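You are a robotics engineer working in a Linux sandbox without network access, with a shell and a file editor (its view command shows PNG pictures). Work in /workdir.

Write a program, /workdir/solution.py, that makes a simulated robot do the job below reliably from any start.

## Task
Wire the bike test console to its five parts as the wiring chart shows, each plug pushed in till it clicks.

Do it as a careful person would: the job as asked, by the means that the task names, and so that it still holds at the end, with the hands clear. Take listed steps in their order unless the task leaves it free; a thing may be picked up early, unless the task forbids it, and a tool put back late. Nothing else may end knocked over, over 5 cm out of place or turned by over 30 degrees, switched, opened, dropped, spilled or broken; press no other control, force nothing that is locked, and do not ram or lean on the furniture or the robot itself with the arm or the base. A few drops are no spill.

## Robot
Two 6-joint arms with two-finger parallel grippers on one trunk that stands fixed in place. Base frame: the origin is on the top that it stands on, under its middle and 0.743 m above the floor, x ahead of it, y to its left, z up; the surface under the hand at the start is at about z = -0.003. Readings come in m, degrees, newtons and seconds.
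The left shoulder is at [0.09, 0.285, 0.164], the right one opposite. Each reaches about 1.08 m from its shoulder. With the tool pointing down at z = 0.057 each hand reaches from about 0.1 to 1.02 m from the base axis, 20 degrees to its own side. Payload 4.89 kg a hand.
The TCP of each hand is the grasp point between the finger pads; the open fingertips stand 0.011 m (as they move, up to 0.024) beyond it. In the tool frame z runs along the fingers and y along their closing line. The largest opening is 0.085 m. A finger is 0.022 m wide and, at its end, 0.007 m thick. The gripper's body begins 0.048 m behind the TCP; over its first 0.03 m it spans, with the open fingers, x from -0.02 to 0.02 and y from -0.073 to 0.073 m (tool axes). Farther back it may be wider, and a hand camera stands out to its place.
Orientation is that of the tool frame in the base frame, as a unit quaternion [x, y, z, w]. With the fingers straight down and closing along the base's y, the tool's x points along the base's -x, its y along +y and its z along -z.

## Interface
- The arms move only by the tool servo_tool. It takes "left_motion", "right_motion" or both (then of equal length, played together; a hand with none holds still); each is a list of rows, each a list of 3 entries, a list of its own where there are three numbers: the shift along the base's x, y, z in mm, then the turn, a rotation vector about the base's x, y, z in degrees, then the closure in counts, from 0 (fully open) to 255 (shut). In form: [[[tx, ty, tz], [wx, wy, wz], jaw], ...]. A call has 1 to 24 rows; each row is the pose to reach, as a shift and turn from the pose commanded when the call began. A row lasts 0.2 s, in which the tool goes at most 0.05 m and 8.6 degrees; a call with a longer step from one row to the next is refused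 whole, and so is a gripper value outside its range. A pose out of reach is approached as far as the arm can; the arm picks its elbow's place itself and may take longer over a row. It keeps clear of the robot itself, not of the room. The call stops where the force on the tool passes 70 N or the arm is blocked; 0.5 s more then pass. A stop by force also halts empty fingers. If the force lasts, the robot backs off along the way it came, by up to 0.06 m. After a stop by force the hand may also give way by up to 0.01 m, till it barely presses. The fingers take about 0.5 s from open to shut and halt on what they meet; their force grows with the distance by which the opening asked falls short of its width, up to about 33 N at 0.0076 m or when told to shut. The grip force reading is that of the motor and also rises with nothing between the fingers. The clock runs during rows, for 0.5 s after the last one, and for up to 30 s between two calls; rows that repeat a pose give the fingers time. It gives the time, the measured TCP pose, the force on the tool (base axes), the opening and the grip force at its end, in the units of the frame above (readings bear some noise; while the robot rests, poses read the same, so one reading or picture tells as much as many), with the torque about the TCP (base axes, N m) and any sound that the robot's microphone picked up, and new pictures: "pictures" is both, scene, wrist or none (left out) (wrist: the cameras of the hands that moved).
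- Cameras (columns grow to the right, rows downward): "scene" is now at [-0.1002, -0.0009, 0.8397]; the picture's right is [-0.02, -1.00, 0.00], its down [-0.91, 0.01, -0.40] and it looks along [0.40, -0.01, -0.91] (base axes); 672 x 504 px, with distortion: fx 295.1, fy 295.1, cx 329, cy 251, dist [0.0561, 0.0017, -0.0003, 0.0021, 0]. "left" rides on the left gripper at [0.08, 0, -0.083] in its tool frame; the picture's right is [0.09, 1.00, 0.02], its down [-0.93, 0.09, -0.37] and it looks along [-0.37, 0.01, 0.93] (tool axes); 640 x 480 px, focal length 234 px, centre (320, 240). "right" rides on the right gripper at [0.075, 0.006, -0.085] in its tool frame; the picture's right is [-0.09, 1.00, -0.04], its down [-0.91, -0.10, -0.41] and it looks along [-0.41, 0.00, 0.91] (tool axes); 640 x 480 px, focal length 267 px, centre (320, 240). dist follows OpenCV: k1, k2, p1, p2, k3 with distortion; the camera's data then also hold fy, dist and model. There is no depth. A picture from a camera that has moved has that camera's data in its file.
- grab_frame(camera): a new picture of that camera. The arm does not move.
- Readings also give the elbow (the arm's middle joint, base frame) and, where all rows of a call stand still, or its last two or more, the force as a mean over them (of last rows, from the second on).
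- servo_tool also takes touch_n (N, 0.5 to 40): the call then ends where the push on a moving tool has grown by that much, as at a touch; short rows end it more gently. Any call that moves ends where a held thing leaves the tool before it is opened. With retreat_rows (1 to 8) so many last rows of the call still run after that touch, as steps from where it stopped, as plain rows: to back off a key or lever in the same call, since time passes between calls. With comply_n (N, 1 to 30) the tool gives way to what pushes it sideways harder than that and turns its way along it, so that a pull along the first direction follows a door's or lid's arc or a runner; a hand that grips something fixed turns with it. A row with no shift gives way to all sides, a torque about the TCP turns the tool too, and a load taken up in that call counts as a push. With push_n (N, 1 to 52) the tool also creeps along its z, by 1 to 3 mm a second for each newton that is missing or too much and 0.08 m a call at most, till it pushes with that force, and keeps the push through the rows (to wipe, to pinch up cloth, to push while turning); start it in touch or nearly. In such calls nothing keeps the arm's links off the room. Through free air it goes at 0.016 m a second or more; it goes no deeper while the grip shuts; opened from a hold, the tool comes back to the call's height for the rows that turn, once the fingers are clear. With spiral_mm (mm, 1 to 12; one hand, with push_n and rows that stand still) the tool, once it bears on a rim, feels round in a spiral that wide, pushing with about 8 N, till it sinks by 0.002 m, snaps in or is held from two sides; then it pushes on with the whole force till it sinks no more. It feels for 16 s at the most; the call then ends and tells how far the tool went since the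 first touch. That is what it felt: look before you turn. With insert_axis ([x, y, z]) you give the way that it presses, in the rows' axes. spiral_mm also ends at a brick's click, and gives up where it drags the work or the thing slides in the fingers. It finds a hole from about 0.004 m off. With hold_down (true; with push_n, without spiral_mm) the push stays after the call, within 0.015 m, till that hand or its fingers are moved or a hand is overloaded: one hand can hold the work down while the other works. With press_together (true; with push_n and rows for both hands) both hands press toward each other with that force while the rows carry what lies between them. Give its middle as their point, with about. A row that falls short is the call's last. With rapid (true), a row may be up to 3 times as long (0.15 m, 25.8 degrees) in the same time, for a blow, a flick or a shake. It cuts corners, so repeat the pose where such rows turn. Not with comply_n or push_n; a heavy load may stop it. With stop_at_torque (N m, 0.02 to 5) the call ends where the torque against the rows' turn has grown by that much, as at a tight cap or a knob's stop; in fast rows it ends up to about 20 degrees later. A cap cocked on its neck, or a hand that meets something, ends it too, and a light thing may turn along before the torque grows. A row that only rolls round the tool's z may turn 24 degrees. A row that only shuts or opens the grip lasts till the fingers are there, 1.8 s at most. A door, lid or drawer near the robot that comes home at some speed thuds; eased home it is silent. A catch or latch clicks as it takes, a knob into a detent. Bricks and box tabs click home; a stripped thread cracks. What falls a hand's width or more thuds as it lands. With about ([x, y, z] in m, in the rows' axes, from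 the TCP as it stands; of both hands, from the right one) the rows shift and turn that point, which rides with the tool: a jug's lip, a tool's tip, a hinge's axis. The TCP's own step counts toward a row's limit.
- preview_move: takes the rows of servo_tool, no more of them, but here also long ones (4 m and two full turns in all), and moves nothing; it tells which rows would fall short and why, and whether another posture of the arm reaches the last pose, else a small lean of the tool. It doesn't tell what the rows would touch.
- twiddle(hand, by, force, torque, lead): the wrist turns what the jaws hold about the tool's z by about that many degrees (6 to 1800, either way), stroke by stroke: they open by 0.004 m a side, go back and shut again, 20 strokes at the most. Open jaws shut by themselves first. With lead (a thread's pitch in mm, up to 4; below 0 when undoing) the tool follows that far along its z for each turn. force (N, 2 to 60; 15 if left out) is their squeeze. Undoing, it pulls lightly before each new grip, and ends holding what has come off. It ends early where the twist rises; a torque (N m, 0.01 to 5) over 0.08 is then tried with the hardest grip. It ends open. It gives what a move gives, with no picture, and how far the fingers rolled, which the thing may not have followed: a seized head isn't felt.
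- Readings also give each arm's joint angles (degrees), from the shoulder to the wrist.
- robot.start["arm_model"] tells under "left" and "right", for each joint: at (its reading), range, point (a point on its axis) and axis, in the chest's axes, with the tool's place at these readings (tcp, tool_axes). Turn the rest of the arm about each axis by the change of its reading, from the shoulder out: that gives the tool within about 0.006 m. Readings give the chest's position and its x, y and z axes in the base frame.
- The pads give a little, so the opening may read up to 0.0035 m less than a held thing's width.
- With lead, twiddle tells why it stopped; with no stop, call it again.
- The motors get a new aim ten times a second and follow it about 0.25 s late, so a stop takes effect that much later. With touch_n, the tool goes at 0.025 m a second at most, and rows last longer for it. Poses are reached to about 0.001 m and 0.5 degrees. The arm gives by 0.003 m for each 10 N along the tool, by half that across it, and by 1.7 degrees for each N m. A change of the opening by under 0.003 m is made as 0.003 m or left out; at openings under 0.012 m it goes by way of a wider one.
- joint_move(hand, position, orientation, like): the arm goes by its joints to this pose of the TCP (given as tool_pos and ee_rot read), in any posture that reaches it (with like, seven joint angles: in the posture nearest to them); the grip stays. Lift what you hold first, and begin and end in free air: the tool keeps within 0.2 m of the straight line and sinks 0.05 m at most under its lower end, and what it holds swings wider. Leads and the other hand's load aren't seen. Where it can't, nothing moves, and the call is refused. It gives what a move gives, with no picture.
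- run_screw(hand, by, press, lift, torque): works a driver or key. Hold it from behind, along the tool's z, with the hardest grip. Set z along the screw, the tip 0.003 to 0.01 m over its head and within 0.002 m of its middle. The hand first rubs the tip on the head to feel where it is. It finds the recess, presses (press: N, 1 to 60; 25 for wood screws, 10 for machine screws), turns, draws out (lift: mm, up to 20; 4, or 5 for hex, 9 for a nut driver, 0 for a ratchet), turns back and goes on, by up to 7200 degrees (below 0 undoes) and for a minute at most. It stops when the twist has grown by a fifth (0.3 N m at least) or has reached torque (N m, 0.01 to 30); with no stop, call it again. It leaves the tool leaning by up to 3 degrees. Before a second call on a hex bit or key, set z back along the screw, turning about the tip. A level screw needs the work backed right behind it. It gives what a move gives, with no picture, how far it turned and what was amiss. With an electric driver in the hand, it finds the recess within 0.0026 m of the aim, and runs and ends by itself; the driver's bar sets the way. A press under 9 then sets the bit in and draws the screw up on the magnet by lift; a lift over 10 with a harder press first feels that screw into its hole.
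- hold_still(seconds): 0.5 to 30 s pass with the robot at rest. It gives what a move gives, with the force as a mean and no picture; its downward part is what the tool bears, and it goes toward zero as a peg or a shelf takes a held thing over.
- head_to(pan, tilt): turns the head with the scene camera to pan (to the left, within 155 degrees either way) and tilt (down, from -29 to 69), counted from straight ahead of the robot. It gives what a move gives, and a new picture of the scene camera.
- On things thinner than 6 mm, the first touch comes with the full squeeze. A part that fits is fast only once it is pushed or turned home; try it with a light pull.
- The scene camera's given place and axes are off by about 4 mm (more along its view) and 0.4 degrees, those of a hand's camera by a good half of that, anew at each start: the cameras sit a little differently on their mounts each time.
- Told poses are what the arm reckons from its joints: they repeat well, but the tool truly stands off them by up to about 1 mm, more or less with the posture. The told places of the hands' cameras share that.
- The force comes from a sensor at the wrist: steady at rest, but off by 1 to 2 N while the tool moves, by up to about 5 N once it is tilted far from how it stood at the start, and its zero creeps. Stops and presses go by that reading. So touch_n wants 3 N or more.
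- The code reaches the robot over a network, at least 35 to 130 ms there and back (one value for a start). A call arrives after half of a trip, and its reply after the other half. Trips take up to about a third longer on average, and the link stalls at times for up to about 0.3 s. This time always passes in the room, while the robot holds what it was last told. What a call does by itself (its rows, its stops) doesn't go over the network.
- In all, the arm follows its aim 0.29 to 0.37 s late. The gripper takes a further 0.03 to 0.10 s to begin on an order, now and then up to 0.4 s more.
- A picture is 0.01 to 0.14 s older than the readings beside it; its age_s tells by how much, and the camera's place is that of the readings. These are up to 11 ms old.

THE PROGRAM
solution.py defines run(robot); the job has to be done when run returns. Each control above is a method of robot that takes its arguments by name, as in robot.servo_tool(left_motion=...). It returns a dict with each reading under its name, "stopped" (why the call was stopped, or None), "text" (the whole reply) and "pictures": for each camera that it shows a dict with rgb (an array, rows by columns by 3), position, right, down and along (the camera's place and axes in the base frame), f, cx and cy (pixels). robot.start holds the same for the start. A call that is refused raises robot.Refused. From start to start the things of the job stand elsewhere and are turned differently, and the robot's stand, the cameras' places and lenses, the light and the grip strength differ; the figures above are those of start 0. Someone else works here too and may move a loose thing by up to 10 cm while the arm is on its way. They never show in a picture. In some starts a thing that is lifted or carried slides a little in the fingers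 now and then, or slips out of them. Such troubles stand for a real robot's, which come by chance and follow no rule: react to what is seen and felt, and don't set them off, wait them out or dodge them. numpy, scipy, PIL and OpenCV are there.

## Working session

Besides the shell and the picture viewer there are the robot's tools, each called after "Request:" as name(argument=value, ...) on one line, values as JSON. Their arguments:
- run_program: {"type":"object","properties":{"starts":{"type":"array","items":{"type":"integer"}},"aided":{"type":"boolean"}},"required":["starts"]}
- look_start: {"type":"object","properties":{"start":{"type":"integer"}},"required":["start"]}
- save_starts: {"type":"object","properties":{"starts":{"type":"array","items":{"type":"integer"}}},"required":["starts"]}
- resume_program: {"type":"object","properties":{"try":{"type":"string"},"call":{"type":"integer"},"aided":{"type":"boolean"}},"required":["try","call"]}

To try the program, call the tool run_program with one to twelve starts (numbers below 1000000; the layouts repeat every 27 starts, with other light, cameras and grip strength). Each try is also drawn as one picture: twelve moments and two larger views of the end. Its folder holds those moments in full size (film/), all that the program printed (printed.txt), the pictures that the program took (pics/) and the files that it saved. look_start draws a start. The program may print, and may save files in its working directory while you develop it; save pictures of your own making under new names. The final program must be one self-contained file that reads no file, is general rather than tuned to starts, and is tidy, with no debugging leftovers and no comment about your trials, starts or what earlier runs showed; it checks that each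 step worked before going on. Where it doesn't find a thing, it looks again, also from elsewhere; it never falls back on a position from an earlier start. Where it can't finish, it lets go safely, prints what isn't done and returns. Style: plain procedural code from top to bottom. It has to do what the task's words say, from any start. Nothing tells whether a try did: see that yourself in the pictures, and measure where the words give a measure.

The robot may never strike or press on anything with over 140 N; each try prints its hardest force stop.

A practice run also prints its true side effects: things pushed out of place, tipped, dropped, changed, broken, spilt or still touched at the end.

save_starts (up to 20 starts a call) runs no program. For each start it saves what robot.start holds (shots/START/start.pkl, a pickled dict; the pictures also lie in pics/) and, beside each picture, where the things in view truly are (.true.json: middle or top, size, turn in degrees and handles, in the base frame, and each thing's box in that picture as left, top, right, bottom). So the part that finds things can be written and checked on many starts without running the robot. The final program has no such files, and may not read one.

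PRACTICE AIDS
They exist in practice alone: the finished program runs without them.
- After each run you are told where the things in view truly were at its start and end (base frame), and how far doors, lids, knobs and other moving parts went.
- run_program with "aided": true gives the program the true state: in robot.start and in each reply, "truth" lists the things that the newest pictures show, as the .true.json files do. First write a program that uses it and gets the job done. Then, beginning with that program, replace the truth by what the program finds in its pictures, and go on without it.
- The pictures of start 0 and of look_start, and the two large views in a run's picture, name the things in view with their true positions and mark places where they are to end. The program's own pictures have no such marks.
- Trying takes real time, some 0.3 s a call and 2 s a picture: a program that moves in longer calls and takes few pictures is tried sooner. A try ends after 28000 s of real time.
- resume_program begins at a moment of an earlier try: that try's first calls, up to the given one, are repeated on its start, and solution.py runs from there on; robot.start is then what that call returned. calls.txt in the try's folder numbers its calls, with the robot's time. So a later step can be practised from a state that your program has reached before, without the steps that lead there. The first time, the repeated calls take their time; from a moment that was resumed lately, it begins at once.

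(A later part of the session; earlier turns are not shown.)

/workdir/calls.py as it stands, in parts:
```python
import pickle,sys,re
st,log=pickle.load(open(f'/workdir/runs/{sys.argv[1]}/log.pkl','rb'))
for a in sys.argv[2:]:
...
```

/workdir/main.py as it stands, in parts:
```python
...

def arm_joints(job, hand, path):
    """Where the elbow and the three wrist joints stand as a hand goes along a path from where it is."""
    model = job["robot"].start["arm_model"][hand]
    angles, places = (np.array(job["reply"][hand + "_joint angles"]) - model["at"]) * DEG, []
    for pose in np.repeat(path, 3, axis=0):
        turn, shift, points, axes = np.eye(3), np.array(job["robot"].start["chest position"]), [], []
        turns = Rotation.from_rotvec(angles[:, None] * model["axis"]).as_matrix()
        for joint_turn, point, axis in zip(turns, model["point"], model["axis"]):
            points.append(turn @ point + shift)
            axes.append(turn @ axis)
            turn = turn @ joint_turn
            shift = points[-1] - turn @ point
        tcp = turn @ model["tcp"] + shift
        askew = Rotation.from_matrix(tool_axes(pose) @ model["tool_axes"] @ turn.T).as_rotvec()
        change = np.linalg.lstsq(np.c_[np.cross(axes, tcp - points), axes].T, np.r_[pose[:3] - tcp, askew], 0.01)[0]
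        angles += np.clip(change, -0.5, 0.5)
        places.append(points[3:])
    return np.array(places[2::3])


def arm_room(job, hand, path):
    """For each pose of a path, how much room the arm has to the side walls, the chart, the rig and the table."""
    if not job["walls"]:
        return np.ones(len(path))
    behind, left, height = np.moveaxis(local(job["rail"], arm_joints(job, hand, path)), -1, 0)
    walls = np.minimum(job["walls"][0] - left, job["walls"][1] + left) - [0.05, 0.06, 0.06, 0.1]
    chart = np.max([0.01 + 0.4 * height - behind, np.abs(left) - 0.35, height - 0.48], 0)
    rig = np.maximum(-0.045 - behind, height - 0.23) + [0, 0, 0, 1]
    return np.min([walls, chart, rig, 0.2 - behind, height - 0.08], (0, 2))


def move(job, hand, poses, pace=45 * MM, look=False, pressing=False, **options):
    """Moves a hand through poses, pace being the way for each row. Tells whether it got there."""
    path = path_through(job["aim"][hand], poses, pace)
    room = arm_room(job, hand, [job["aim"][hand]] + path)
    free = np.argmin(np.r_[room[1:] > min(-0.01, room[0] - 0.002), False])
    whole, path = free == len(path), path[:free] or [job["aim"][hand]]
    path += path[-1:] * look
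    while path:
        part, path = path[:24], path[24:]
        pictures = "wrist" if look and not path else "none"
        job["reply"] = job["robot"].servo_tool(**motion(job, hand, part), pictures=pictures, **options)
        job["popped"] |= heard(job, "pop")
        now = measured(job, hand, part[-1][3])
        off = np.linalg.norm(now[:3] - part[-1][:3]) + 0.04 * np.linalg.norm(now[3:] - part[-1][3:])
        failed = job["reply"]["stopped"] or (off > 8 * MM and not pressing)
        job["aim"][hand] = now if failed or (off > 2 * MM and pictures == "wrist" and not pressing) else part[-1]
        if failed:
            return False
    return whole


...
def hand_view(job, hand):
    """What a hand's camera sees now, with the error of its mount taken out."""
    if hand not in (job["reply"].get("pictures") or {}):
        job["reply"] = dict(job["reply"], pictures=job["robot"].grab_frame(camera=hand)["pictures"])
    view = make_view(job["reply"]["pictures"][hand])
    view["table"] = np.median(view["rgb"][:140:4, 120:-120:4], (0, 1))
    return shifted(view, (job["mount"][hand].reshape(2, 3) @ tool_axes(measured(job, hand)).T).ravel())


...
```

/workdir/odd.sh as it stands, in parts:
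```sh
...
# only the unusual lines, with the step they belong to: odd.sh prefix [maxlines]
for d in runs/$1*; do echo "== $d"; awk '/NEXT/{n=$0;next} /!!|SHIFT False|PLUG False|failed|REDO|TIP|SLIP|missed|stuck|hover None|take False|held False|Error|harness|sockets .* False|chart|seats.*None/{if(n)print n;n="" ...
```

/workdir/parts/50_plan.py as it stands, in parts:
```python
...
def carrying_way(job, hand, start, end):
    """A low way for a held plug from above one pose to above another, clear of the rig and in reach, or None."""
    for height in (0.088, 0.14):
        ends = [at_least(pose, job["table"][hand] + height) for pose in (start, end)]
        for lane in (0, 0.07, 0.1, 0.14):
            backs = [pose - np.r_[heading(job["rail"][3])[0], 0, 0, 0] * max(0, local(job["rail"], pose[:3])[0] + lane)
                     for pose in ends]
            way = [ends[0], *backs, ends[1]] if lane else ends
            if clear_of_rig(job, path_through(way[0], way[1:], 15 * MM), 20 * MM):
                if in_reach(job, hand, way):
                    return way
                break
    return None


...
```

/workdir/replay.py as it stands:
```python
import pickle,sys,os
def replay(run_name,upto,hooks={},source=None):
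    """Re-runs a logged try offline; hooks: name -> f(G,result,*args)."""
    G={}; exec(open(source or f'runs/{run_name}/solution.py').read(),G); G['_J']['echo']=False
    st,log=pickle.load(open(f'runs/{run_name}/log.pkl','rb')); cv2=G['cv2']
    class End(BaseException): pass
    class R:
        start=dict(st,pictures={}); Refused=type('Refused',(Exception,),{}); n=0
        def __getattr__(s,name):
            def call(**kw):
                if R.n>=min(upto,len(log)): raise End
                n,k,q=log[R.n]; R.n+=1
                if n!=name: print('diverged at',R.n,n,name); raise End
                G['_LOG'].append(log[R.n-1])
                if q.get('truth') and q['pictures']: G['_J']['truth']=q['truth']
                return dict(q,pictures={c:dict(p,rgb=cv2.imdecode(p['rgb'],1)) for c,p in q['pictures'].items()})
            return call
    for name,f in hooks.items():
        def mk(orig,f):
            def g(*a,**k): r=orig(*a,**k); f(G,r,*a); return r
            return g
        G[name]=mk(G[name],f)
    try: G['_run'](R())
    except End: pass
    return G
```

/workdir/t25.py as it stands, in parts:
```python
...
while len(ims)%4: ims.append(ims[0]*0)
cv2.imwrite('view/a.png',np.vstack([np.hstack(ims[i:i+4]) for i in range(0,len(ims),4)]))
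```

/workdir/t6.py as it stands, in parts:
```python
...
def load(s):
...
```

```bash
cd /workdir && grep -E "NEXT|!!|PLUG False|SHIFT|REDO|seats|no room|push (missed|stuck)|failed|held False|SLIP" runs/017_start34/trace.txt | sed -e 's/servo_tool stopped in row//; s/the force on the tool//; s/by as much as was asked.*//; s/(the readings.*//' | cut -c1-130
```

```text
[19 t42] NEXT red [-128, 302, -9] -> 5 left  0.0
[49 t90] NEXT green [-84, 122, 6] -> 8 right  0.3
[82 t153] NEXT red [-158, 244, -9] -> 0 left  0.0
[117 t205] NEXT white [-148, -226, 51] -> 9 right  0.8
[119 t213]   no room [ 6.7 -0.0 -0.0]
[135 t239]   SHIFT True  to [-111, -201, 52]
[142 t242] NEXT white [-120, -212, 51] -> 9 right  0.1
[171 t291] NEXT yellow [-54, -312, 29] -> 2 right  3.0
[173 t299]   no room [ 7.1 -0.0  0.0]
[180 t304]   !!  12 (right hand):  changed 
[186 t319]   SHIFT True  to [-195, -313, 3]
[193 t322] NEXT green [-110, -94, 96] -> 3 left  6.0
[195 t330]   no room [ 7.6 -0.0 -0.0]
[207 t356]   SHIFT True  to [-96, -52, 91]
[212 t359] NEXT green [-102, -96, 104] -> 3 left  6.0
[214 t367]   no room [ 12.7 -10.7 -28.9]
[224 t382]   !!  12 (left hand):  changed 
[226 t395]   SHIFT True  to [-71, -56, 96]
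[231 t398] NEXT green [-70, -104, 89] -> 3 right  6.0
[233 t404]   no room [13.8 -7.0 40.1]
[246 t431]   SHIFT True  to [-85, -76, 83]
[253 t436] NEXT yellow [-102, -306, 29] -> 2 right  1.9
[286 t496] NEXT yellow [-56, -308, -76] -> 7 right  6.5
[288 t503]   no room [ 6.0 -0.0 -0.0]
[292 t509]   !!  12 (right hand):  changed 
[299 t533]   SHIFT True goal to [-129, -170, -3]
[306 t536] NEXT yellow [-84, -192, -31] -> 7 right  5.8
[322 t562]     push missed  -13.4/5 -13.3/14 side [-0.0  0.2] [0.3 3.0]
[342 t586] NEXT white [-150, -150, 51] -> 4 right  8.0
[344 t593]   no room [5.9 0.0 0.0]
[351 t599]   !!  12 (right hand):  changed 
[354 t604]   !!  16 (right hand):  changed 
[358 t622]   SHIFT False  to [-178, -180, 32]
[365 t625] NEXT white [-144, -156, 36] -> 4 right  4.5
[367 t630]   no room [ 6.0 -0.0 -0.0]
[374 t636]   !!  12 (right hand):  changed 
[380 t653]   SHIFT True  to [-244, -223, 10]
[394 t656] NEXT white [-174, -216, -136] -> 4 left  7.5
[512 t662]   SHIFT False goal to [-147, -178, 2]
[517 t675] NEXT white [-22, -566, -106] -> 4 right  7.6
[526 t680] NEXT blue [-90, -140, -9] -> 6 left DRAW 8.5
[528 t687]   no room [ 6.0  0.0 -0.0]
[536 t694]   !!  12 (left hand):  changed 
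[543 t719]   SHIFT True  to [-269, 47, -76]
[548 t723] NEXT white [-20, -566, -99] -> 4 right  0.0
[555 t731] seats right {9: None}
[558 t733] REDO white
[569 t733] NEXT white [-178, -224, -136] -> 4 left  0.0
[687 t740]   SHIFT False goal to [-152, -176, 2]
[692 t753] NEXT white [-20, -566, -99] -> 9 right  0.0
[700 t758] NEXT white [-22, -566, -106] -> 9 right  0.0
[715 t762] NEXT white [-170, -210, -144] -> 4 left  0.0
[728 t774]   SHIFT False goal to [-173, -205, 41]
[729 t774]   !!  4 (right hand):  passed its limit at 88 N 
[744 t780] NEXT white [-22, -516, 96] -> 4 right  0.0
[754 t785] NEXT white [-22, -516, 96] -> 4 right  0.0
[771 t790] NEXT white [-22, -516, 96] -> 4 right  0.0
[779 t796] NEXT green [-146, -84, 111] -> 3 left  5.2
[781 t803]   no room [ 10.9 -14.9 -15.8]
[788 t810]   !!  12 (left hand):  changed 
[792 t818]   !!  6 (left hand):  changed 
[794 t828]   SHIFT True  to [-119, -125, 61]
[809 t833] NEXT white [-22, -566, -99] -> 9 right DRAW 4.7
[818 t838] NEXT blue [-160, -100, 141] -> 6 left DRAW 9.2
[828 t853]   !!  12 (left hand):  changed 
[834 t875]   SHIFT True  to [-274, 58, -76]
[839 t878] NEXT green [-112, -106, 89] -> 3 right  4.1
[841 t883]   no room [ 6.1 -0.0 -0.0]
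[848 t889]   !!  12 (right hand):  changed 
[854 t910]   SHIFT True  to [-87, -109, 46]
[856 t917] seats right {8: 0.1}
[862 t926]   !! servo_tool None ['heard: pop']
[882 t972] REDO green
[883 t976] seats left {0: -0.0, 2: 0.7}
[885 t983] seats left {5: 0.1}
[887 t991] seats right {7: 0.9, 8: -0.0}
[890 t994] NEXT white [-70, -380, 171] -> 9 right  0.0
[909 t1025]   !!  18 (right hand):  changed 
[916 t1051]   PLUG False
[923 t1055] NEXT blue [-134, -118, -46] -> 6 left DRAW 0.5
[962 t1140] NEXT green [-98, -182, 59] -> 3 right  0.0
[970 t1153]   !!  9 (right hand):  changed 
[972 t1165]     pick_up failed (array([ 2.1, -0.4, -0.8,  0.3,  1.4, -0.0]), np.float64(0.6655910240956245))
[979 t1167] NEXT blue [-114, 46, -114] -> 1 left  0.0
[981 t1174]   no room [  8.5 -18.6   0.0]
[991 t1189]   !!  13 (left hand):  changed 
[993 t1202]   SHIFT True  to [-148, 67, -118]
[998 t1206] NEXT blue [-158, 50, -121] -> 1 left  0.0
[1028 t1257] NEXT white [-118, -330, -84] -> 4 right  0.0
[1031 t1265]   no room [ 7.8 -8.6  0.0]
[1046 t1291]   SHIFT True  to [-82, -431, -52]
[1058 t1294] NEXT white [-86, -422, -54] -> 9 left  0.0
[1073 t1311] NEXT white [-86, -420, -54] -> 4 left  0.7
[1193 t1329]   SHIFT False goal to [-110, -200, 6]
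[1198 t1332] NEXT green [-100, -196, -106] -> 3 right  0.7
[1200 t1339]   no room [ 6.0 -0.0 -0.0]
[1207 t1345]   !!  12 (right hand):  changed 
[1213 t1365]   SHIFT True  to [-108, -245, 12]
[1220 t1367] NEXT green [-68, -232, 21] -> 3 right  0.0
[1251 t1418] NEXT white [-100, -378, -91] -> 4 right  0.0
[1283 t1475] NEXT white [-102, -338, 134] -> 9 right  0.0
[1288 t1490] seats left {0: 0.7, 1: 0.9, 2: 0.9, 3: -0.2, 4: 1.7}
[1290 t1498] seats left {5: -0.1, 6: -0.1}
[1294 t1508] seats right {7: 0.9, 8: 0.0, 9: 2.4}
[1310 t1530]     push stuck  -2.3/7 -2.0/17 -1.8/23 -1.6/30 -1.6/29 -1.5/35 0.7/39 0.7/39 2.4/40 4.8/40 4.0/3 side [-0.1  0.2] [-1
[1314 t1544] seats left {0: 0.3, 1: 0.6, 2: 0.7, 3: -0.3, 4: 1.5}
[1316 t1552] seats left {5: 0.2, 6: -0.0}
[1319 t1561] seats right {7: 1.0, 8: 0.2, 9: 1.7}
```

```bash
cd /workdir && grep -E "NEXT|!!|PLUG False|SHIFT|REDO|seats|no room|push (missed|stuck)|failed|held False|SLIP" runs/017_start67/trace.txt | sed -e 's/servo_tool stopped in row//; s/the force on the tool//; s/by as much as was asked.*//; s/(the readings.*//' | cut -c1-130
```

```text
[24 t39] NEXT red [-120, 302, -44] -> 5 left  0.0
[27 t47]   no room [ 5.3 -0.0 -0.0]
[36 t74]   SHIFT True goal to [-124, 196, -72]
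[41 t76] NEXT white [-108, -172, 23] -> 9 right  0.0
[70 t126] NEXT blue [-70, -66, 23] -> 6 left  0.7
[104 t181] NEXT yellow [-68, -220, 16] -> 2 right  0.8
[135 t232] NEXT white [-162, -162, 91] -> 4 right  1.5
[167 t279] NEXT red [-144, 298, -22] -> 5 left  3.8
[173 t290]   !!  9 (left hand):  changed 
[175 t298]   SHIFT False goal to [-143, 303, -25]
[182 t301] NEXT red [-126, 210, -74] -> 0 left  3.8
[199 t333]     push missed  -14.4/8 -14.3/14 side [ 1.4 -0.5] [0.3 0.5]
[218 t355] NEXT yellow [-76, -232, -82] -> 7 right  1.5
[234 t382]     push missed  -13.5/6 -13.3/13 side [ 0.9 -1.0] [0.0 1.5]
[256 t404] NEXT red [-130, 246, -14] -> 5 right  4.5
[259 t414]   no room [ 6.1 -0.0  0.0]
[266 t420]   !!  12 (right hand):  changed 
[269 t424]   !!  8 (right hand):  changed 
[273 t439]   SHIFT False  to [-189, 266, -14]
[278 t443] NEXT blue [-74, 16, -44] -> 1 right  4.9
[280 t450]   no room [ 5.3 -0.0  0.0]
[287 t456]   !!  12 (right hand):  changed 
[293 t476]   SHIFT True  to [-104, 75, -37]
[296 t479] NEXT blue [-68, 46, -37] -> 1 right  4.1
[307 t510]   SHIFT True goal to [-106, 48, -44]
[312 t513] NEXT blue [-98, 46, -44] -> 1 right  3.9
[352 t558] NEXT red [-128, 248, -7] -> 5 right  3.8
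[354 t566]   no room [ 5.5 -0.0  0.0]
[361 t571]   !!  12 (right hand):  changed 
[364 t576]   !!  11 (right hand):  changed 
[368 t592]   SHIFT False  to [-174, 264, -17]
[373 t596] NEXT red [-122, 244, -7] -> 5 right  4.5
[375 t602]   no room [ 5.4 -0.0 -0.0]
[382 t608]   !!  9 (right hand):  changed 
[384 t619]   SHIFT False  to [-109, 249, -10]
[387 t624] NEXT green [-42, 186, 8] -> 8 right DRAW 9.2
[398 t654]   SHIFT True goal to [-93, 192, 19]
[404 t658] NEXT green [-70, 192, 16] -> 8 right DRAW 8.5
[444 t742] NEXT green [-110, -16, 76] -> 3 right  0.7
[446 t749]   no room [ 14.4 -22.2 -21.1]
[453 t755]   !!  12 (right hand):  changed 
[459 t775]   SHIFT True  to [-122, -82, 14]
[464 t778] NEXT green [-108, -14, 83] -> 3 right  0.7
[466 t785]   no room [ 20.2 -15.6 -21.6]
[473 t792]   !!  12 (right hand):  changed 
[476 t797]   !!  12 (right hand):  changed 
[481 t813]   SHIFT False  to [-129, -47, 53]
[486 t816] NEXT green [-106, -20, 68] -> 3 left  0.7
[488 t823]   no room [ 19.0 -28.8 -37.9]
[495 t829]   !!  12 (left hand):  changed 
[498 t834]   !!  10 (left hand):  changed 
[502 t850]   SHIFT False  to [-186, -87, 57]
[505 t854] NEXT red [-68, 10, 46] -> 5 left  8.7
[507 t861]   no room [5.2 0.0 0.0]
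[510 t864]   !!  7 (left hand):  changed 
[512 t875]   SHIFT False goal to [-72, 13, 6]
[515 t879] NEXT red [-66, 14, 46] -> 5 left  8.7
[517 t886]   no room [ 5.4 -0.0 -0.0]
[521 t893]   !!  12 (left hand):  changed 
[526 t904]   !!  9 (left hand):  changed 
[528 t917]   SHIFT True goal to [-161, -92, 94]
[531 t927] seats left {0: 1.1}
[537 t936]   !! servo_tool None ['heard: pop']
[548 t968]   PLUG False
[551 t971] REDO red
[552 t972] seats left {1: 0.9, 2: 1.1, 4: -0.0}
[556 t977] seats left {6: 0.3}
[558 t984] seats right {7: 0.2, 8: -0.2, 9: 1.0}
[563 t988] NEXT red [-46, 110, -44] -> 0 left  0.0
[596 t1032] NEXT red [-74, 332, 91] -> 5 left  0.0
[610 t1056]   !!  11 (left hand):  changed 
[612 t1069]   SHIFT True goal to [-118, 215, 125]
[618 t1072] NEXT red [-110, 220, 166] -> 5 left  0.0
[625 t1078]   SHIFT False goal to [-103, 224, 88]
[631 t1081] NEXT red [-110, 220, 166] -> 5 left  0.0
[638 t1088]   SHIFT False goal to [-103, 224, 88]
[644 t1090] NEXT red [-110, 220, 166] -> 5 right  0.0
[645 t1090]   !!  11 (left hand):  passed its limit at 105 N 
[646 t1093]   !!  4 (left hand):  passed its limit at 108 N 
[752 t1107]   !!  12 (right hand):  changed 
[757 t1122]   SHIFT False goal to [-114, 81, 20]
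[762 t1126] NEXT green [-114, -34, 61] -> 3 left  0.7
[776 t1158]   SHIFT True  to [-78, -57, 38]
[781 t1163] NEXT green [-68, -64, 38] -> 3 right  0.0
[792 t1194]   SHIFT True goal to [-100, -31, 53]
[794 t1201] seats right {8: 0.2}
[800 t1210]   !! servo_tool None ['heard: pop']
[820 t1258] REDO green
[821 t1262] seats left {0: 1.0, 1: 0.7, 2: 1.0, 4: 1.6}
[823 t1269] seats left {6: 0.2}
[825 t1276] seats right {7: 0.4, 8: -0.3, 9: 0.7}
[830 t1279] NEXT green [-100, -90, 53] -> 3 right  0.7
[832 t1285]   no room [ 7.3 -5.8 -0.0]
[839 t1291]   !!  12 (right hand):  changed 
[846 t1311]   SHIFT True  to [-128, -90, 36]
[851 t1314] NEXT green [-92, -66, 53] -> 3 right  0.0
[885 t1361] NEXT red [-116, 230, 158] -> 5 right  0.0
[887 t1368]   no room [ 14.5 -38.2 -31.8]
[900 t1394]   SHIFT True  to [-90, 310, -29]
[902 t1402] seats left {0: 0.7}
[908 t1411]   !! servo_tool None ['heard: pop']
[919 t1442]   PLUG False
[922 t1445] REDO red
[925 t1449] seats left {1: 1.0, 2: 1.0, 3: 0.2, 4: None}
[929 t1452] seats left {6: 0.8}
[933 t1459] seats right {7: 0.6, 8: 0.2, 9: 1.0}
[944 t1462] NEXT red [-106, 318, -7] -> 0 left  0.0
[956 t1496]   SHIFT True goal to [-118, 194, -46]
[966 t1498] NEXT red [-48, 390, 1] -> 5 right  0.0
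[997 t1545] NEXT red [-118, 194, -29] -> 0 left  0.0
[1014 t1576]     push missed  -14.2/8 -14.0/16 side [-0.2 -0.3] [-1.1  3.1]
[1033 t1598] NEXT white [-30, -96, 1] -> 4 right  0.0
[1037 t1612] seats left {0: 0.5, 1: 0.4, 2: 0.7, 3: -0.1, 4: 1.3}
[1039 t1619] seats left {5: 0.8, 6: 0.7}
[1041 t1625] seats right {7: 0.6, 8: 0.1, 9: 1.1}
```

```bash
cd /workdir && cat > scenes.py <<'E'
import sys,pickle,cv2,numpy as np
# usage: scenes.py run a-b [cols]
st,log=pickle.load(open(f'runs/{sys.argv[1]}/log.pkl','rb')); a,b=map(int,sys.argv[2].split('-')); cols=int(sys.argv[3]) if len(sys.argv)>3 else 2; ims=[]
for n in range(a,min(len(log),b)+1):
    p=log[n-1][2]['pictures'].get('scene')
    if p:
        im=cv2.imdecode(p['rgb'],1)[...,::-1][160:310,170:490]
        im=cv2.resize(im,None,fx=2,fy=2,interpolation=cv2.INTER_CUBIC); cv2.putText(im,f'{n}',(4,14),0,0.5,(0,255,255),1); ims.append(im)
while len(ims)%cols: ims.append(ims[0]*0)
cv2.imwrite('view/a.png',np.vstack([np.hstack(ims[i:i+cols]) for i in range(0,len(ims),cols)]))
E
python3 scenes.py 017_start34 10-400 3
```

```text
(no output)
```

View /workdir/view/a.png

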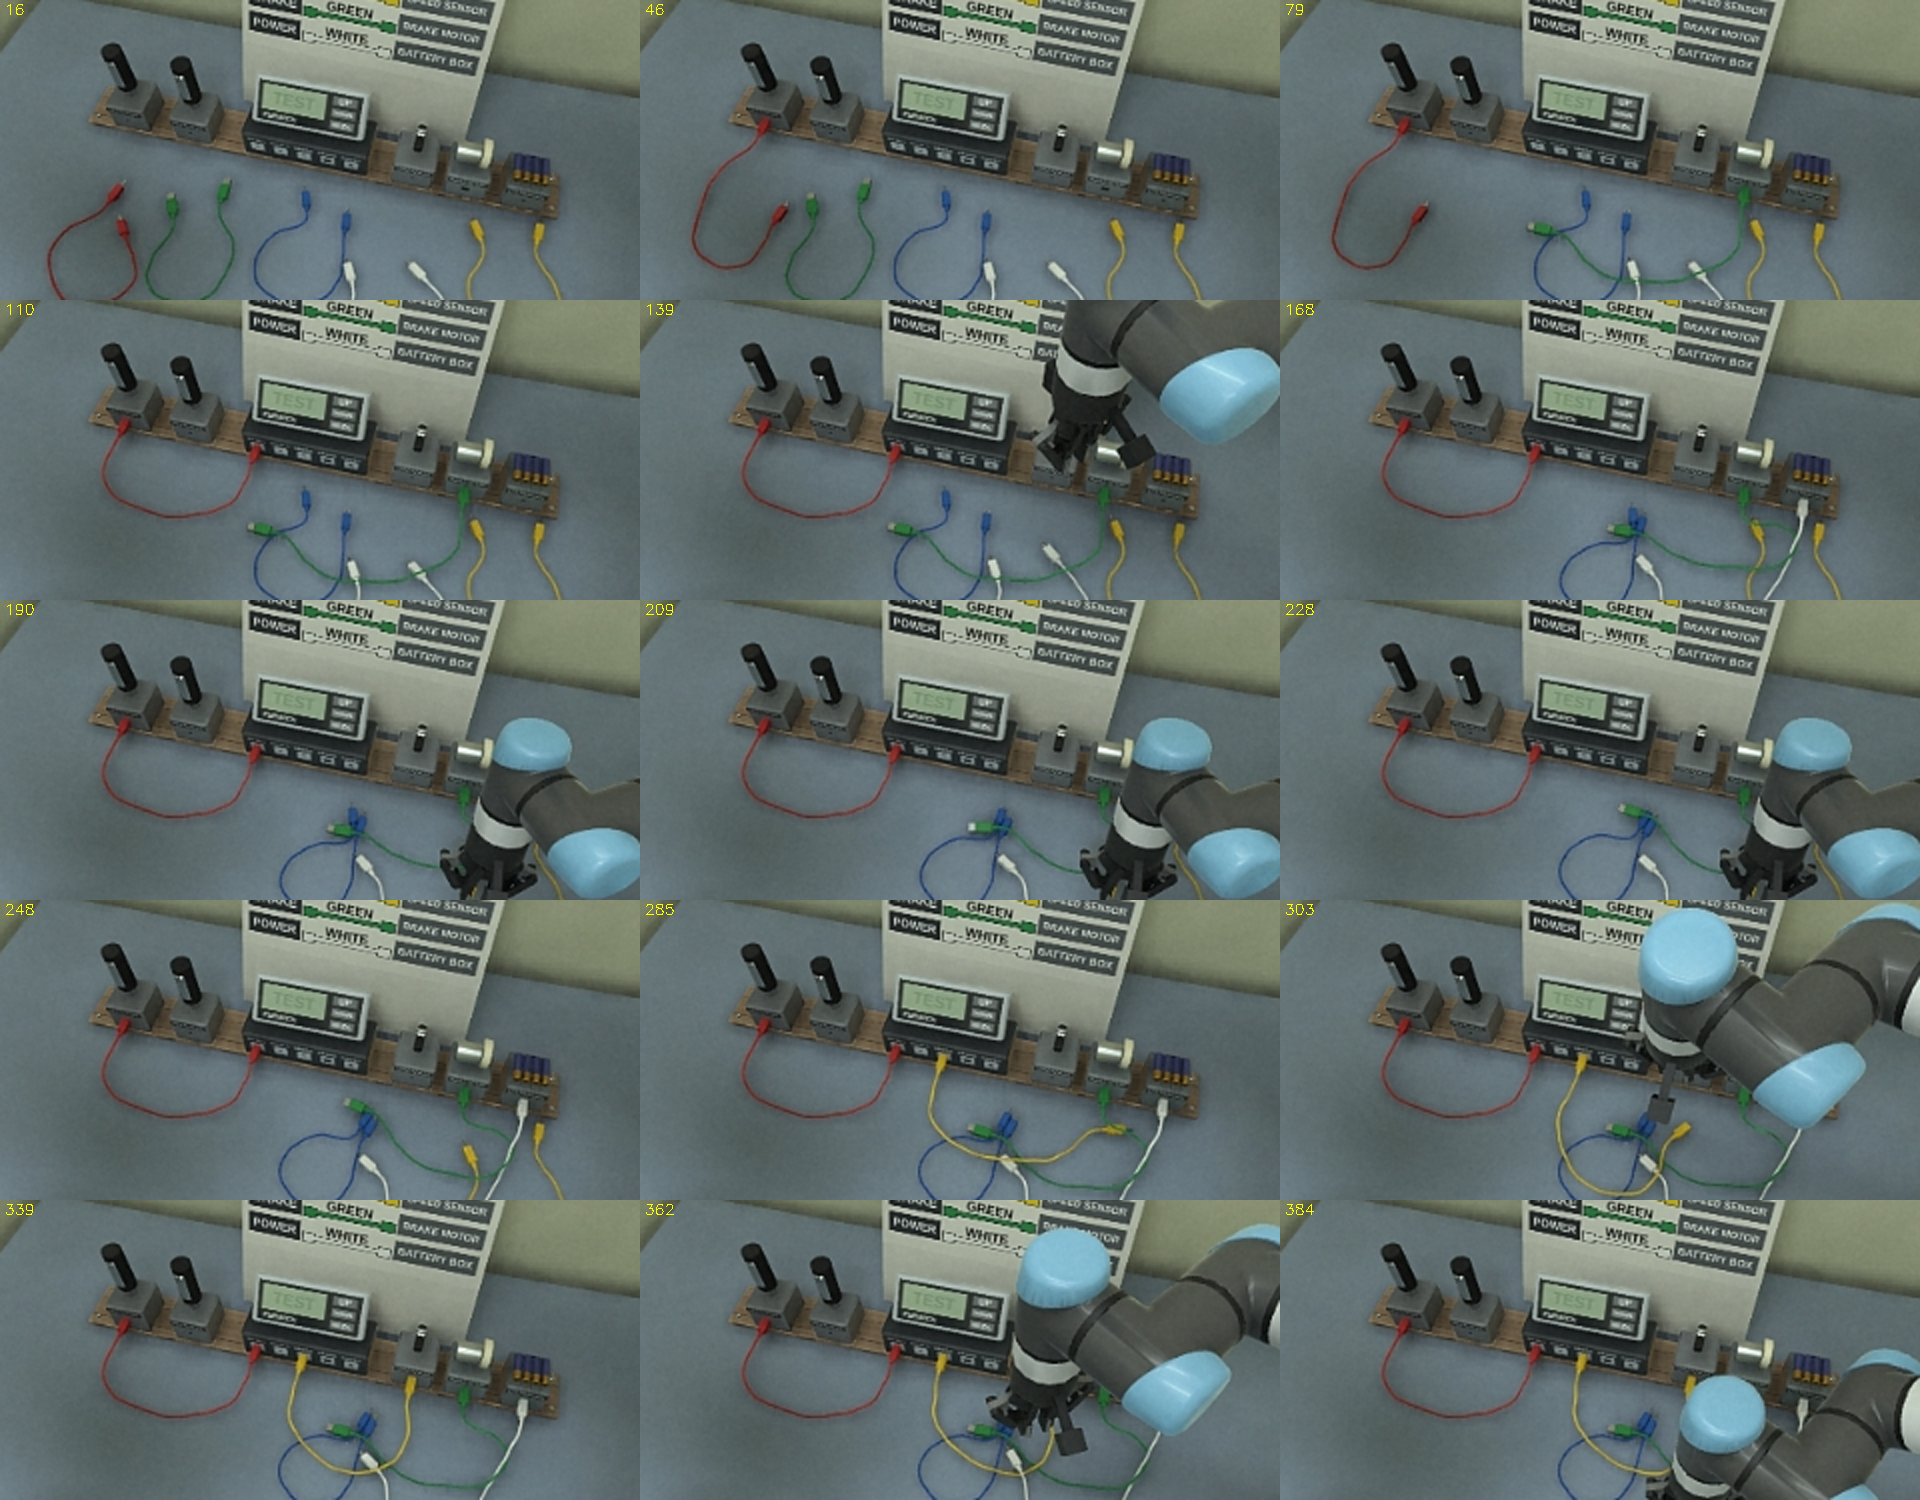

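```bash
cd /workdir && cat calls.py; python3 calls.py 017_start34 134-138; python3 calls.py 017_start34 186-189; python3 - <<'E'
import pickle
st,log=pickle.load(open('runs/017_start34/log.pkl','rb'))
for i in (135,136): print(log[i][1], log[i][2]['text'][:600])
E
```

```text
import pickle,sys,re
st,log=pickle.load(open(f'/workdir/runs/{sys.argv[1]}/log.pkl','rb'))
for a in sys.argv[2:]:
  a=[int(x) for x in a.split('-')]
  for i in range(a[0],a[-1]+1):
    n,k,q=log[i-1]
    if n!='servo_tool': continue
    h='left' if 'left_motion' in k else 'right'; m=k[h+'_motion']
    ex=[l[:170] for l in q['text'].split('\n') if not re.match(r'(left|right)_|chest|head|clock|.*joints allow|picture',l)]
    print(i,h[0],len(m),[round(x,1) for x in m[-1][0]],q[h+'_tool_pos'],q[h+'_contact_force'],q[h+'_moment'],round(q[h+'_finger_gap']*1000,1),*ex[:2])
134 r 1 [0.0, 0.0, 0.0] [0.3004, -0.1085, 0.0224] [0.1, 0.1, 1.0] [-0.01, 0.04, 0.02] 23.7
135 r 24 [0.0, 0.0, 187.6] [0.2999, -0.1087, 0.21] [0.5, 0.6, -0.1] [-0.08, 0.07, -0.01] 23.7
136 r 2 [0.0, -7.1, 41.0] [0.2999, -0.116, 0.2508] [0.3, 0.2, 0.1] [-0.03, 0.05, -0.02] 23.7
137 r 1 [0.0, 0.0, 24.5] [0.2998, -0.1157, 0.2754] [0.4, 0.1, 0.0] [-0.01, 0.06, -0.01] 23.7
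138 r 1 [0.0, 0.0, 0.0] [0.2998, -0.1157, 0.2754] [0.2, -0.2, -0.4] [0.03, 0.04, -0.01] 23.7
186 r 6 [0.0, 0.0, 46.5] [0.1919, -0.1987, 0.0708] [0.1, 0.2, 0.6] [-0.03, -0.01, 0.0] 18.3
187 r 1 [0.0, 0.0, 0.0] [0.1919, -0.1987, 0.0707] [0.4, 0.2, 0.3] [-0.03, 0.04, 0.0] 18.3
188 r 1 [0.0, 0.0, 0.0] [0.1919, -0.1987, 0.0707] [0.0, 0.2, 0.5] [-0.02, -0.03, -0.01] 18.3
189 r 1 [0.0, 0.0, 0.0] [0.1919, -0.1987, 0.0707] [0.1, 0.2, 0.4] [-0.03, 0.0, 0.0] 18.3
{'right_motion': [[[0.0, 0.0, 0.0], [0.0, 0.0, 0.0], 185], [[0.01057697886347464, -7.10668078937729, 41.00000000000001], [0.0, 0.0, -3.794128754471184], 185]], 'pictures': 'none'} clock: 239.9
left_tool_pos: [0.2996, 0.1796, 0.6199]
left_ee_rot: [-0.001, 1.0, 0.002, -0.001]
left_contact_force: [0.8, -0.3, -0.4]
left_moment: [0.05, 0.11, 0.0]
left_finger_gap: 0.0225
left_grip_force: 0.0
left_joint angles: [21.9, -8.7, 0.0, 53.5, 44.7, 90.1, 22.0]
left_elbow: [-0.0021, 0.437, 0.5842]
right_tool_pos: [0.2999, -0.116, 0.2508]
right_ee_rot: [-0.296, 0.955, 0.001, 0.0]
right_contact_force: [0.3, 0.2, 0.1]
right_moment: [-0.03, 0.05, -0.02]
right_finger_gap: 0.0237
right_grip_force: 0.1
right_joint angles: [31.4, -16.5, 0.0, 118.1, 101.5, 89.9, -3.0]
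right_elbow: [-0.047, -0.4
{'right_motion': [[[0.0, 0.0, 24.499999999999964], [0.0, 0.0, 0.0], 185]], 'pictures': 'none'} clock: 240.8
left_tool_pos: [0.2995, 0.1795, 0.6198]
left_ee_rot: [-0.001, 1.0, 0.002, -0.001]
left_contact_force: [0.6, -0.3, -0.7]
left_moment: [0.04, 0.09, -0.01]
left_finger_gap: 0.0225
left_grip_force: 0.0
left_joint angles: [21.9, -8.7, 0.0, 53.5, 44.7, 90.1, 22.0]
left_elbow: [-0.0021, 0.437, 0.5842]
right_tool_pos: [0.2998, -0.1157, 0.2754]
right_ee_rot: [-0.292, 0.956, 0.001, 0.0]
right_contact_force: [0.4, 0.1, 0.0]
right_moment: [-0.01, 0.06, -0.01]
right_finger_gap: 0.0237
right_grip_force: 0.0
right_joint angles: [31.5, -17.1, 0.0, 114.9, 97.8, 89.9, -2.5]
right_elbow: [-0.0508, -
```

```bash
cd /workdir && grep -n "walls" parts/*.py; grep -n "def walls_in" -A22 parts/*.py | cut -d- -f3-; cat > t32.py <<'E'
from replay import *
import numpy as np,glob
np.set_printoptions(precision=3,suppress=True)
for d in sorted(glob.glob('runs/01[457]*')):
    G=replay(d[5:],6); job=G['_J']['job']
    st,log=pickle.load(open(d+'/log.pkl','rb'))
    un=[i+1 for i,(n,k,q) in enumerate(log) if n=='grab_frame' and k['camera']=='scene' and log[i-1][0]=='servo_tool' and min(log[i-1][2]['left_tool_pos'][2],log[i-1][2]['right_tool_pos'][2])<0.55]
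    print(d[5:],[round(w,3) for w in job['walls']],round(job['rail'][3]*57.3),round(job['rail'][1],3),un)
E
python3 t32.py
```

```text
parts/10_geom.py:142:    """For each pose of a path, how much room the arm has to the side walls, the chart, the rig and the table."""
parts/10_geom.py:143:    if not job["walls"]:
parts/10_geom.py:146:    walls = np.minimum(job["walls"][0] - left, job["walls"][1] + left) - [0.05, 0.06, 0.06, 0.1]
parts/10_geom.py:149:    return np.min([walls, chart, rig, 0.2 - behind, height - 0.08], (0, 2))
parts/30_rig.py:55:    """Finds the rail and the walls and reads the chart, turning the head till they are seen."""
parts/30_rig.py:61:            job["colours"], job["walls"] = order * 2, [wall_in(job, view, side) for side in (1, -1)]
parts/70_run.py:160:           "sockets": {}, "sighted": {}, "table": {}, "places": SOCKET_PLACES.copy(), "colours": None, "walls": [],
014_start0 [np.float64(0.675), np.float64(0.68)] -12 0.032 []
014_start10 [np.float64(0.68), np.float64(0.685)] -1 0.034 []
014_start2 [np.float64(0.68), np.float64(0.675)] -4 0.036 []
014_start3 [np.float64(0.675), np.float64(0.68)] 6 0.054 []
014_start5 [np.float64(0.675), np.float64(0.67)] 1 -0.006 []
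014_start8 [np.float64(0.68), np.float64(0.68)] -9 -0.042 []
015_start28 [np.float64(0.68), np.float64(0.68)] 14 -0.009 []
015_start31 [np.float64(0.685), np.float64(0.68)] 14 -0.047 []
015_start33 [np.float64(0.675), np.float64(0.69)] 3 0.102 []
015_start34 [np.float64(0.665), np.float64(0.685)] -14 0.066 [140, 191, 211, 231, 395]
015_start36 [np.float64(0.67), np.float64(0.685)] -13 0.073 [264, 282]
015_start38 [np.float64(0.675), np.float64(0.675)] 7 0.019 []
015_start39 [np.float64(0.675), np.float64(0.675)] -11 0.016 []
015_start40 [np.float64(0.685), np.float64(0.665)] 14 -0.05 []
015_start57 [np.float64(0.675), np.float64(0.68)] 6 0.062 []
015_start62 [np.float64(0.67), np.float64(0.675)] -9 -0.035 []
017_start2 [np.float64(0.68), np.float64(0.675)] -4 0.036 []
017_start33 [np.float64(0.67), np.float64(0.69)] 3 0.102 []
017_start34 [np.float64(0.665), np.float64(0.685)] -14 0.066 [139, 190, 209, 228, 303, 362, 384, 514, 522, 545, 559, 689, 697, 705, 731, 749, 759, 776, 796, 814, 836, 976, 995, 1025, 1217]
017_start36 [np.float64(0.67), np.float64(0.685)] -13 0.073 []
017_start39 [np.float64(0.675), np.float64(0.675)] -11 0.016 []
017_start40 [np.float64(0.685), np.float64(0.665)] 14 -0.05 [278, 294, 324, 344, 374, 397, 436, 456]
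017_start57 [np.float64(0.675), np.float64(0.68)] 6 0.062 []
017_start63 [np.float64(0.67), np.float64(0.685)] -13 0.069 [296, 312, 333]
017_start66 [np.float64(0.675), np.float64(0.675)] -11 0.02 []
017_start67 [np.float64(0.675), np.float64(0.66)] 14 -0.057 [18, 101, 132, 160, 179, 616, 629, 642, 759, 935]
```

```bash
cd /workdir && python3 - <<'E'
import pickle,cv2,numpy as np
ims=[]
for r in ('017_start34','017_start67'):
    st,log=pickle.load(open(f'runs/{r}/log.pkl','rb'))
    p=[q['pictures']['scene'] for n,k,q in log if 'scene' in q['pictures']][0]
    ims.append(cv2.imdecode(p['rgb'],1)[...,::-1])
cv2.imwrite('view/a.png',np.hstack(ims))
E
ls runs/017_start34/film | head -20
```

```text
00_0s.png
01_96s.png
02_195s.png
03_398s.png
04_622s.png
05_753s.png
06_796s.png
07_994s.png
08_1140s.png
09_1294s.png
10_1367s.png
11_1564s.png
```

View /workdir/view/a.png

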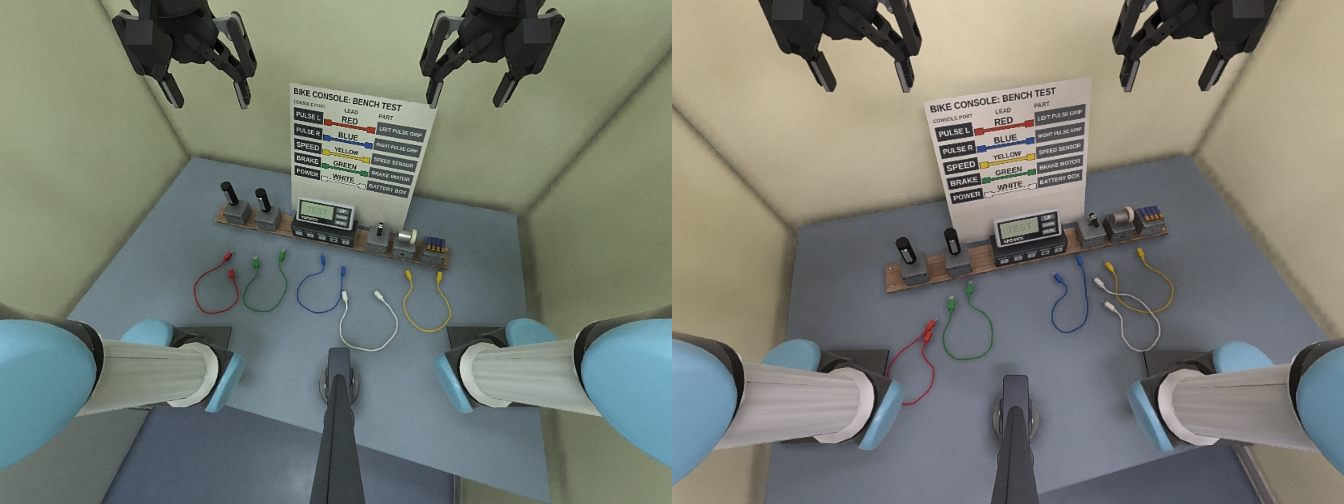

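```bash
cd /workdir && cat > t33.py <<'E'
from replay import *
import numpy as np
np.set_printoptions(precision=0,suppress=True,linewidth=200)
G=replay('017_start34',16); job=G['_J']['job']
np.set_printoptions(precision=0,suppress=True,linewidth=200)
xs=[0.15,0.2,0.25,0.3,0.35,0.4]; ys=[0.2,0.1,0,-0.1,-0.2,-0.3,-0.4]
for z in (0.03,0.12,0.21,0.35,0.5,0.62):
    print('z',z,'ys',ys)
    for x in xs:
        print(x,np.array([G['arm_room'](job,'right',G['path_through'](job['aim']['right'],[np.array([x,y,z,0,0,0])],0.1))[-1] for y in ys]).__mul__(1000).astype(int))
m=job['robot'].start['arm_model']['right']
np.set_printoptions(precision=3)
print(np.array(m['point']), job['reply']['right_elbow'], G['arm_joints'](job,'right',[job['aim']['right']]))
E
python3 t33.py; python3 calls.py 017_start67 612-616 644-647; python3 calls.py 017_start34 728-730
```

```text
z 0.03 ys [0.2, 0.1, 0, -0.1, -0.2, -0.3, -0.4]
0.15 [  96   96   96   54  -52   51 -146]
0.2 [96 96 96 72 -5 37 70]
0.25 [91 80 74 78 33 47 56]
0.3 [52 46 46 46 62 60 45]
0.35 [46 46 46 46 45 46 45]
0.4 [46 46 46 46 46 46 46]
z 0.12 ys [0.2, 0.1, 0, -0.1, -0.2, -0.3, -0.4]
0.15 [ 171  155   66  -37 -121   51   94]
0.2 [136 136  80 -10 -72  32  79]
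0.25 [136 136  97  18 -28  33  56]
0.3 [136 136 115  47   8  41  45]
0.35 [136 136 135  74  38  52  45]
0.4 [136 136 136  98  63  64  49]
z 0.21 ys [0.2, 0.1, 0, -0.1, -0.2, -0.3, -0.4]
0.15 [ 212  118   19  -79 -136   51  -12]
0.2 [219 128  35 -50 -91  33  79]
0.25 [226 141  55 -19 -50  31  56]
0.3 [226 156  76  10 -15  36  45]
0.35 [226 173  99  40  14  44  45]
0.4 [209 191 122  67  40  54  49]
z 0.35 ys [0.2, 0.1, 0, -0.1, -0.2, -0.3, -0.4]
0.15 [ 195   94   -2  -88 -125   52   66]
0.2 [204 105  13 -62 -86  37  79]
0.25 [215 120  33 -33 -51  34  56]
0.3 [229 137  56  -4 -20  37  45]
0.35 [245 156  79  24   6  43  45]
0.4 [216 176 104  51  31  51  49]
z 0.5 ys [0.2, 0.1, 0, -0.1, -0.2, -0.3, -0.4]
0.15 [242 126  28 -51 -87  56 104]
0.2 [253 137  42 -29 -54  43  80]
0.25 [268 152  61  -4 -24  42  56]
0.3 [289 170  82  20   1  45  45]
0.35 [257 191 105  46  25  51  45]
0.4 [179 208 129  71  46  58  49]
z 0.62 ys [0.2, 0.1, 0, -0.1, -0.2, -0.3, -0.4]
0.15 [253 238 104  14 -32  61  58]
0.2 [286 254 117  32  -6  55  79]
0.25 [259 288 135  53  18  55  56]
0.3 [282 205 158  76  40  59  45]
0.35 [257 254 186 100  61  65  45]
0.4 [239 217 206 127  82  73  49]
[[ 0.060 -0.420  0.000]
 [ 0.004 -0.294  0.000]
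 [ 0.004 -0.294  0.000]
 [ 0.069 -0.408  0.425]
 [ 0.426 -0.249  0.459]
 [ 0.374 -0.133  0.459]
 [ 0.466 -0.092  0.359]] [-0.0039, -0.4379, 0.5839] [[[-0.002 -0.437  0.584]
  [ 0.254 -0.335  0.862]
  [ 0.207 -0.217  0.862]
  [ 0.300 -0.180  0.762]]]
612 l 24 [0.0, 0.0, 188.3] [0.2547, 0.1347, 0.2099] [0.2, -1.9, 0.0] [0.25, 0.03, -0.06] 23.3
613 l 6 [11.9, 11.9, 107.9] [0.2663, 0.1464, 0.3177] [0.0, -1.8, 0.2] [0.23, 0.0, -0.02] 23.3
614 l 1 [0.0, 0.0, 0.0] [0.2664, 0.1463, 0.3175] [0.1, -2.0, 0.6] [0.24, 0.02, -0.02] 23.3
615 l 1 [0.0, 0.0, 0.0] [0.2664, 0.1463, 0.3175] [0.0, -2.0, 0.3] [0.23, 0.0, -0.02] 23.3
645 r 16 [-8.2, 329.2, -467.8] [0.2986, 0.0026, 0.3608] [0.4, -6.4, 3.0] [0.23, 0.22, 0.15] 85.2 right hand out of reach, approached as far as the arm can: row 10 (row 10: the arm would meet the other arm; short by 0.011 m and 0.0 degrees) stops so far: 1, the hardest at 105 N
646 r 9 [9.2, 58.7, -258.6] [0.3026, 0.0101, 0.3221] [1.0, -6.9, 0.9] [0.3, 0.06, 0.03] 84.7 stops so far: 2, the hardest at 108 N stopped in row 4 (left hand): the force on the tool passed its limit at 108 N (the readings are from after the stop) (hand on the other arm); the commanded pose is now th
728 l 2 [-10.4, 8.0, -8.5] [0.2389, -0.099, 0.0877] [39.2, -30.8, 16.2] [3.2, 4.92, 1.45] 30.0
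729 l 17 [61.1, 279.0, 532.3] [0.2262, -0.0868, 0.1134] [0.3, 0.4, -0.7] [-0.06, 0.04, 0.0] 30.0 left hand out of reach, approached as far as the arm can: row 3 (row 3: the arm would meet the other arm; short by 0.033 m and 0.0 degrees) stops so far: 1, the hardest at 88 N
730 l 18 [73.8, 266.8, 506.6] [0.3011, 0.1801, 0.6202] [0.1, -0.7, -0.8] [0.1, 0.01, 0.01] 30.0 stops so far: 1, the hardest at 88 N
```

```bash
cd /workdir && cat > t34.py <<'E'
import pickle,glob,re,sys,numpy as np
for d in sorted(glob.glob(f'runs/{sys.argv[1]}*')):
    try: st,log=pickle.load(open(d+'/log.pkl','rb'))
    except Exception: continue
    prev=None
    for i,(n,k,q) in enumerate(log):
        if n=='servo_tool':
            m=re.search(r'out of reach[^\n]*',q['text'])
            h='left' if 'left_motion' in k else 'right'; o='left' if h=='right' else 'right'
            if m: print(d[5:],i+1,h[0],np.round(prev[h+'_tool_pos'],2),np.round(np.array(prev[h+'_tool_pos'])+np.array(k[h+'_motion'][-1][0])/1000,2),'other z',round(q[o+'_tool_pos'][2],2),m.group(0)[48:130])
            prev=q
E
python3 t34.py '01[457]'
```

```text
014_start10 33 r [0.33 0.35 0.16] [0.44 0.36 0.16] other z 0.62 row 4 (row 4: joint 3 at its end (1 is at the shoulder); short by 0.013 m and 0.0 
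015_start57 445 l [0.32 0.38 0.09] [0.32 0.38 0.04] other z 0.62 row 5 (row 5: the arm would meet the robot's body; short by 0.005 m and 0.0 degree
015_start57 504 l [0.3  0.42 0.09] [0.3  0.42 0.04] other z 0.62 row 11 (row 11: the arm would meet the robot's body; short by 0.004 m and 0.0 degr
017_start34 395 l [0.3  0.18 0.62] [ 0.27 -0.12  0.15] other z 0.09 row 13 (row 13: the arm would meet the other arm; short by 0.028 m and 1.0 degrees
017_start34 396 l [ 0.27 -0.08  0.21] [ 0.32 -0.18  0.11] other z 0.09 row 2 (row 2: the arm would meet the other arm; short by 0.038 m and 1.0 degrees)
017_start34 570 l [0.3  0.18 0.62] [ 0.26 -0.12  0.15] other z 0.09 row 12 (row 12: the arm would meet the other arm; short by 0.004 m and 0.0 degrees
017_start34 571 l [ 0.27 -0.07  0.23] [ 0.31 -0.18  0.11] other z 0.09 row 2 (row 2: the arm would meet the other arm; short by 0.041 m and 1.0 degrees)
017_start34 716 l [0.3  0.18 0.62] [ 0.27 -0.11  0.15] other z 0.09 row 14 (row 14: the arm would meet the other arm; short by 0.032 m and 1.0 degrees
017_start34 729 l [ 0.24 -0.1   0.09] [0.3  0.18 0.62] other z 0.1 row 3 (row 3: the arm would meet the other arm; short by 0.033 m and 0.0 degrees)
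017_start34 914 r [ 0.28 -0.29  0.04] [ 0.28 -0.29  0.02] other z 0.62 row 3 (row 3: the arm would meet the robot's body; short by 0.005 m and 0.0 degree
017_start34 1074 l [0.3  0.18 0.62] [ 0.3  -0.34  0.15] other z 0.62 row 11 (row 11: the arm would meet the other arm; short by 0.045 m and 1.0 degrees
017_start34 1075 l [ 0.3  -0.11  0.36] [ 0.24 -0.37  0.11] other z 0.62 row 2 (row 2: the arm would meet the other arm; short by 0.041 m and 1.0 degrees)
017_start34 1192 l [ 0.3  -0.11  0.36] [ 0.28 -0.23  0.08] other z 0.62 row 2 (row 2: the arm would meet the other arm; short by 0.025 m and 7.0 degrees)
017_start34 1193 l [ 0.3  -0.11  0.36] [ 0.28 -0.23  0.08] other z 0.62 row 1 (row 1: the arm would meet the other arm; short by 0.026 m and 7.0 degrees)
017_start67 546 l [0.25 0.28 0.08] [0.25 0.28 0.03] other z 0.62 row 4 (row 4: the arm would meet the robot's body; short by 0.004 m and 0.0 degree
017_start67 645 r [ 0.3  -0.18  0.62] [0.29 0.15 0.15] other z 0.3 row 10 (row 10: the arm would meet the other arm; short by 0.011 m and 0.0 degrees
017_start67 917 l [0.25 0.28 0.08] [0.25 0.28 0.03] other z 0.62 row 3 (row 3: the arm would meet the robot's body; short by 0.003 m and 0.0 degree
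017_start67 967 r [ 0.3  -0.18  0.62] [0.31 0.33 0.18] other z 0.62 row 10 (row 10: the arm would meet the other arm; short by 0.029 m and 1.0 degrees
```

```bash
cd /workdir && sed -i 's/\[160:310,170:490\]/[220:390,190:510]/; s/fx=2,fy=2/fx=1.5,fy=1.5/' scenes.py && python3 scenes.py 017_start67 10-520 4
```

```text
(no output)
```

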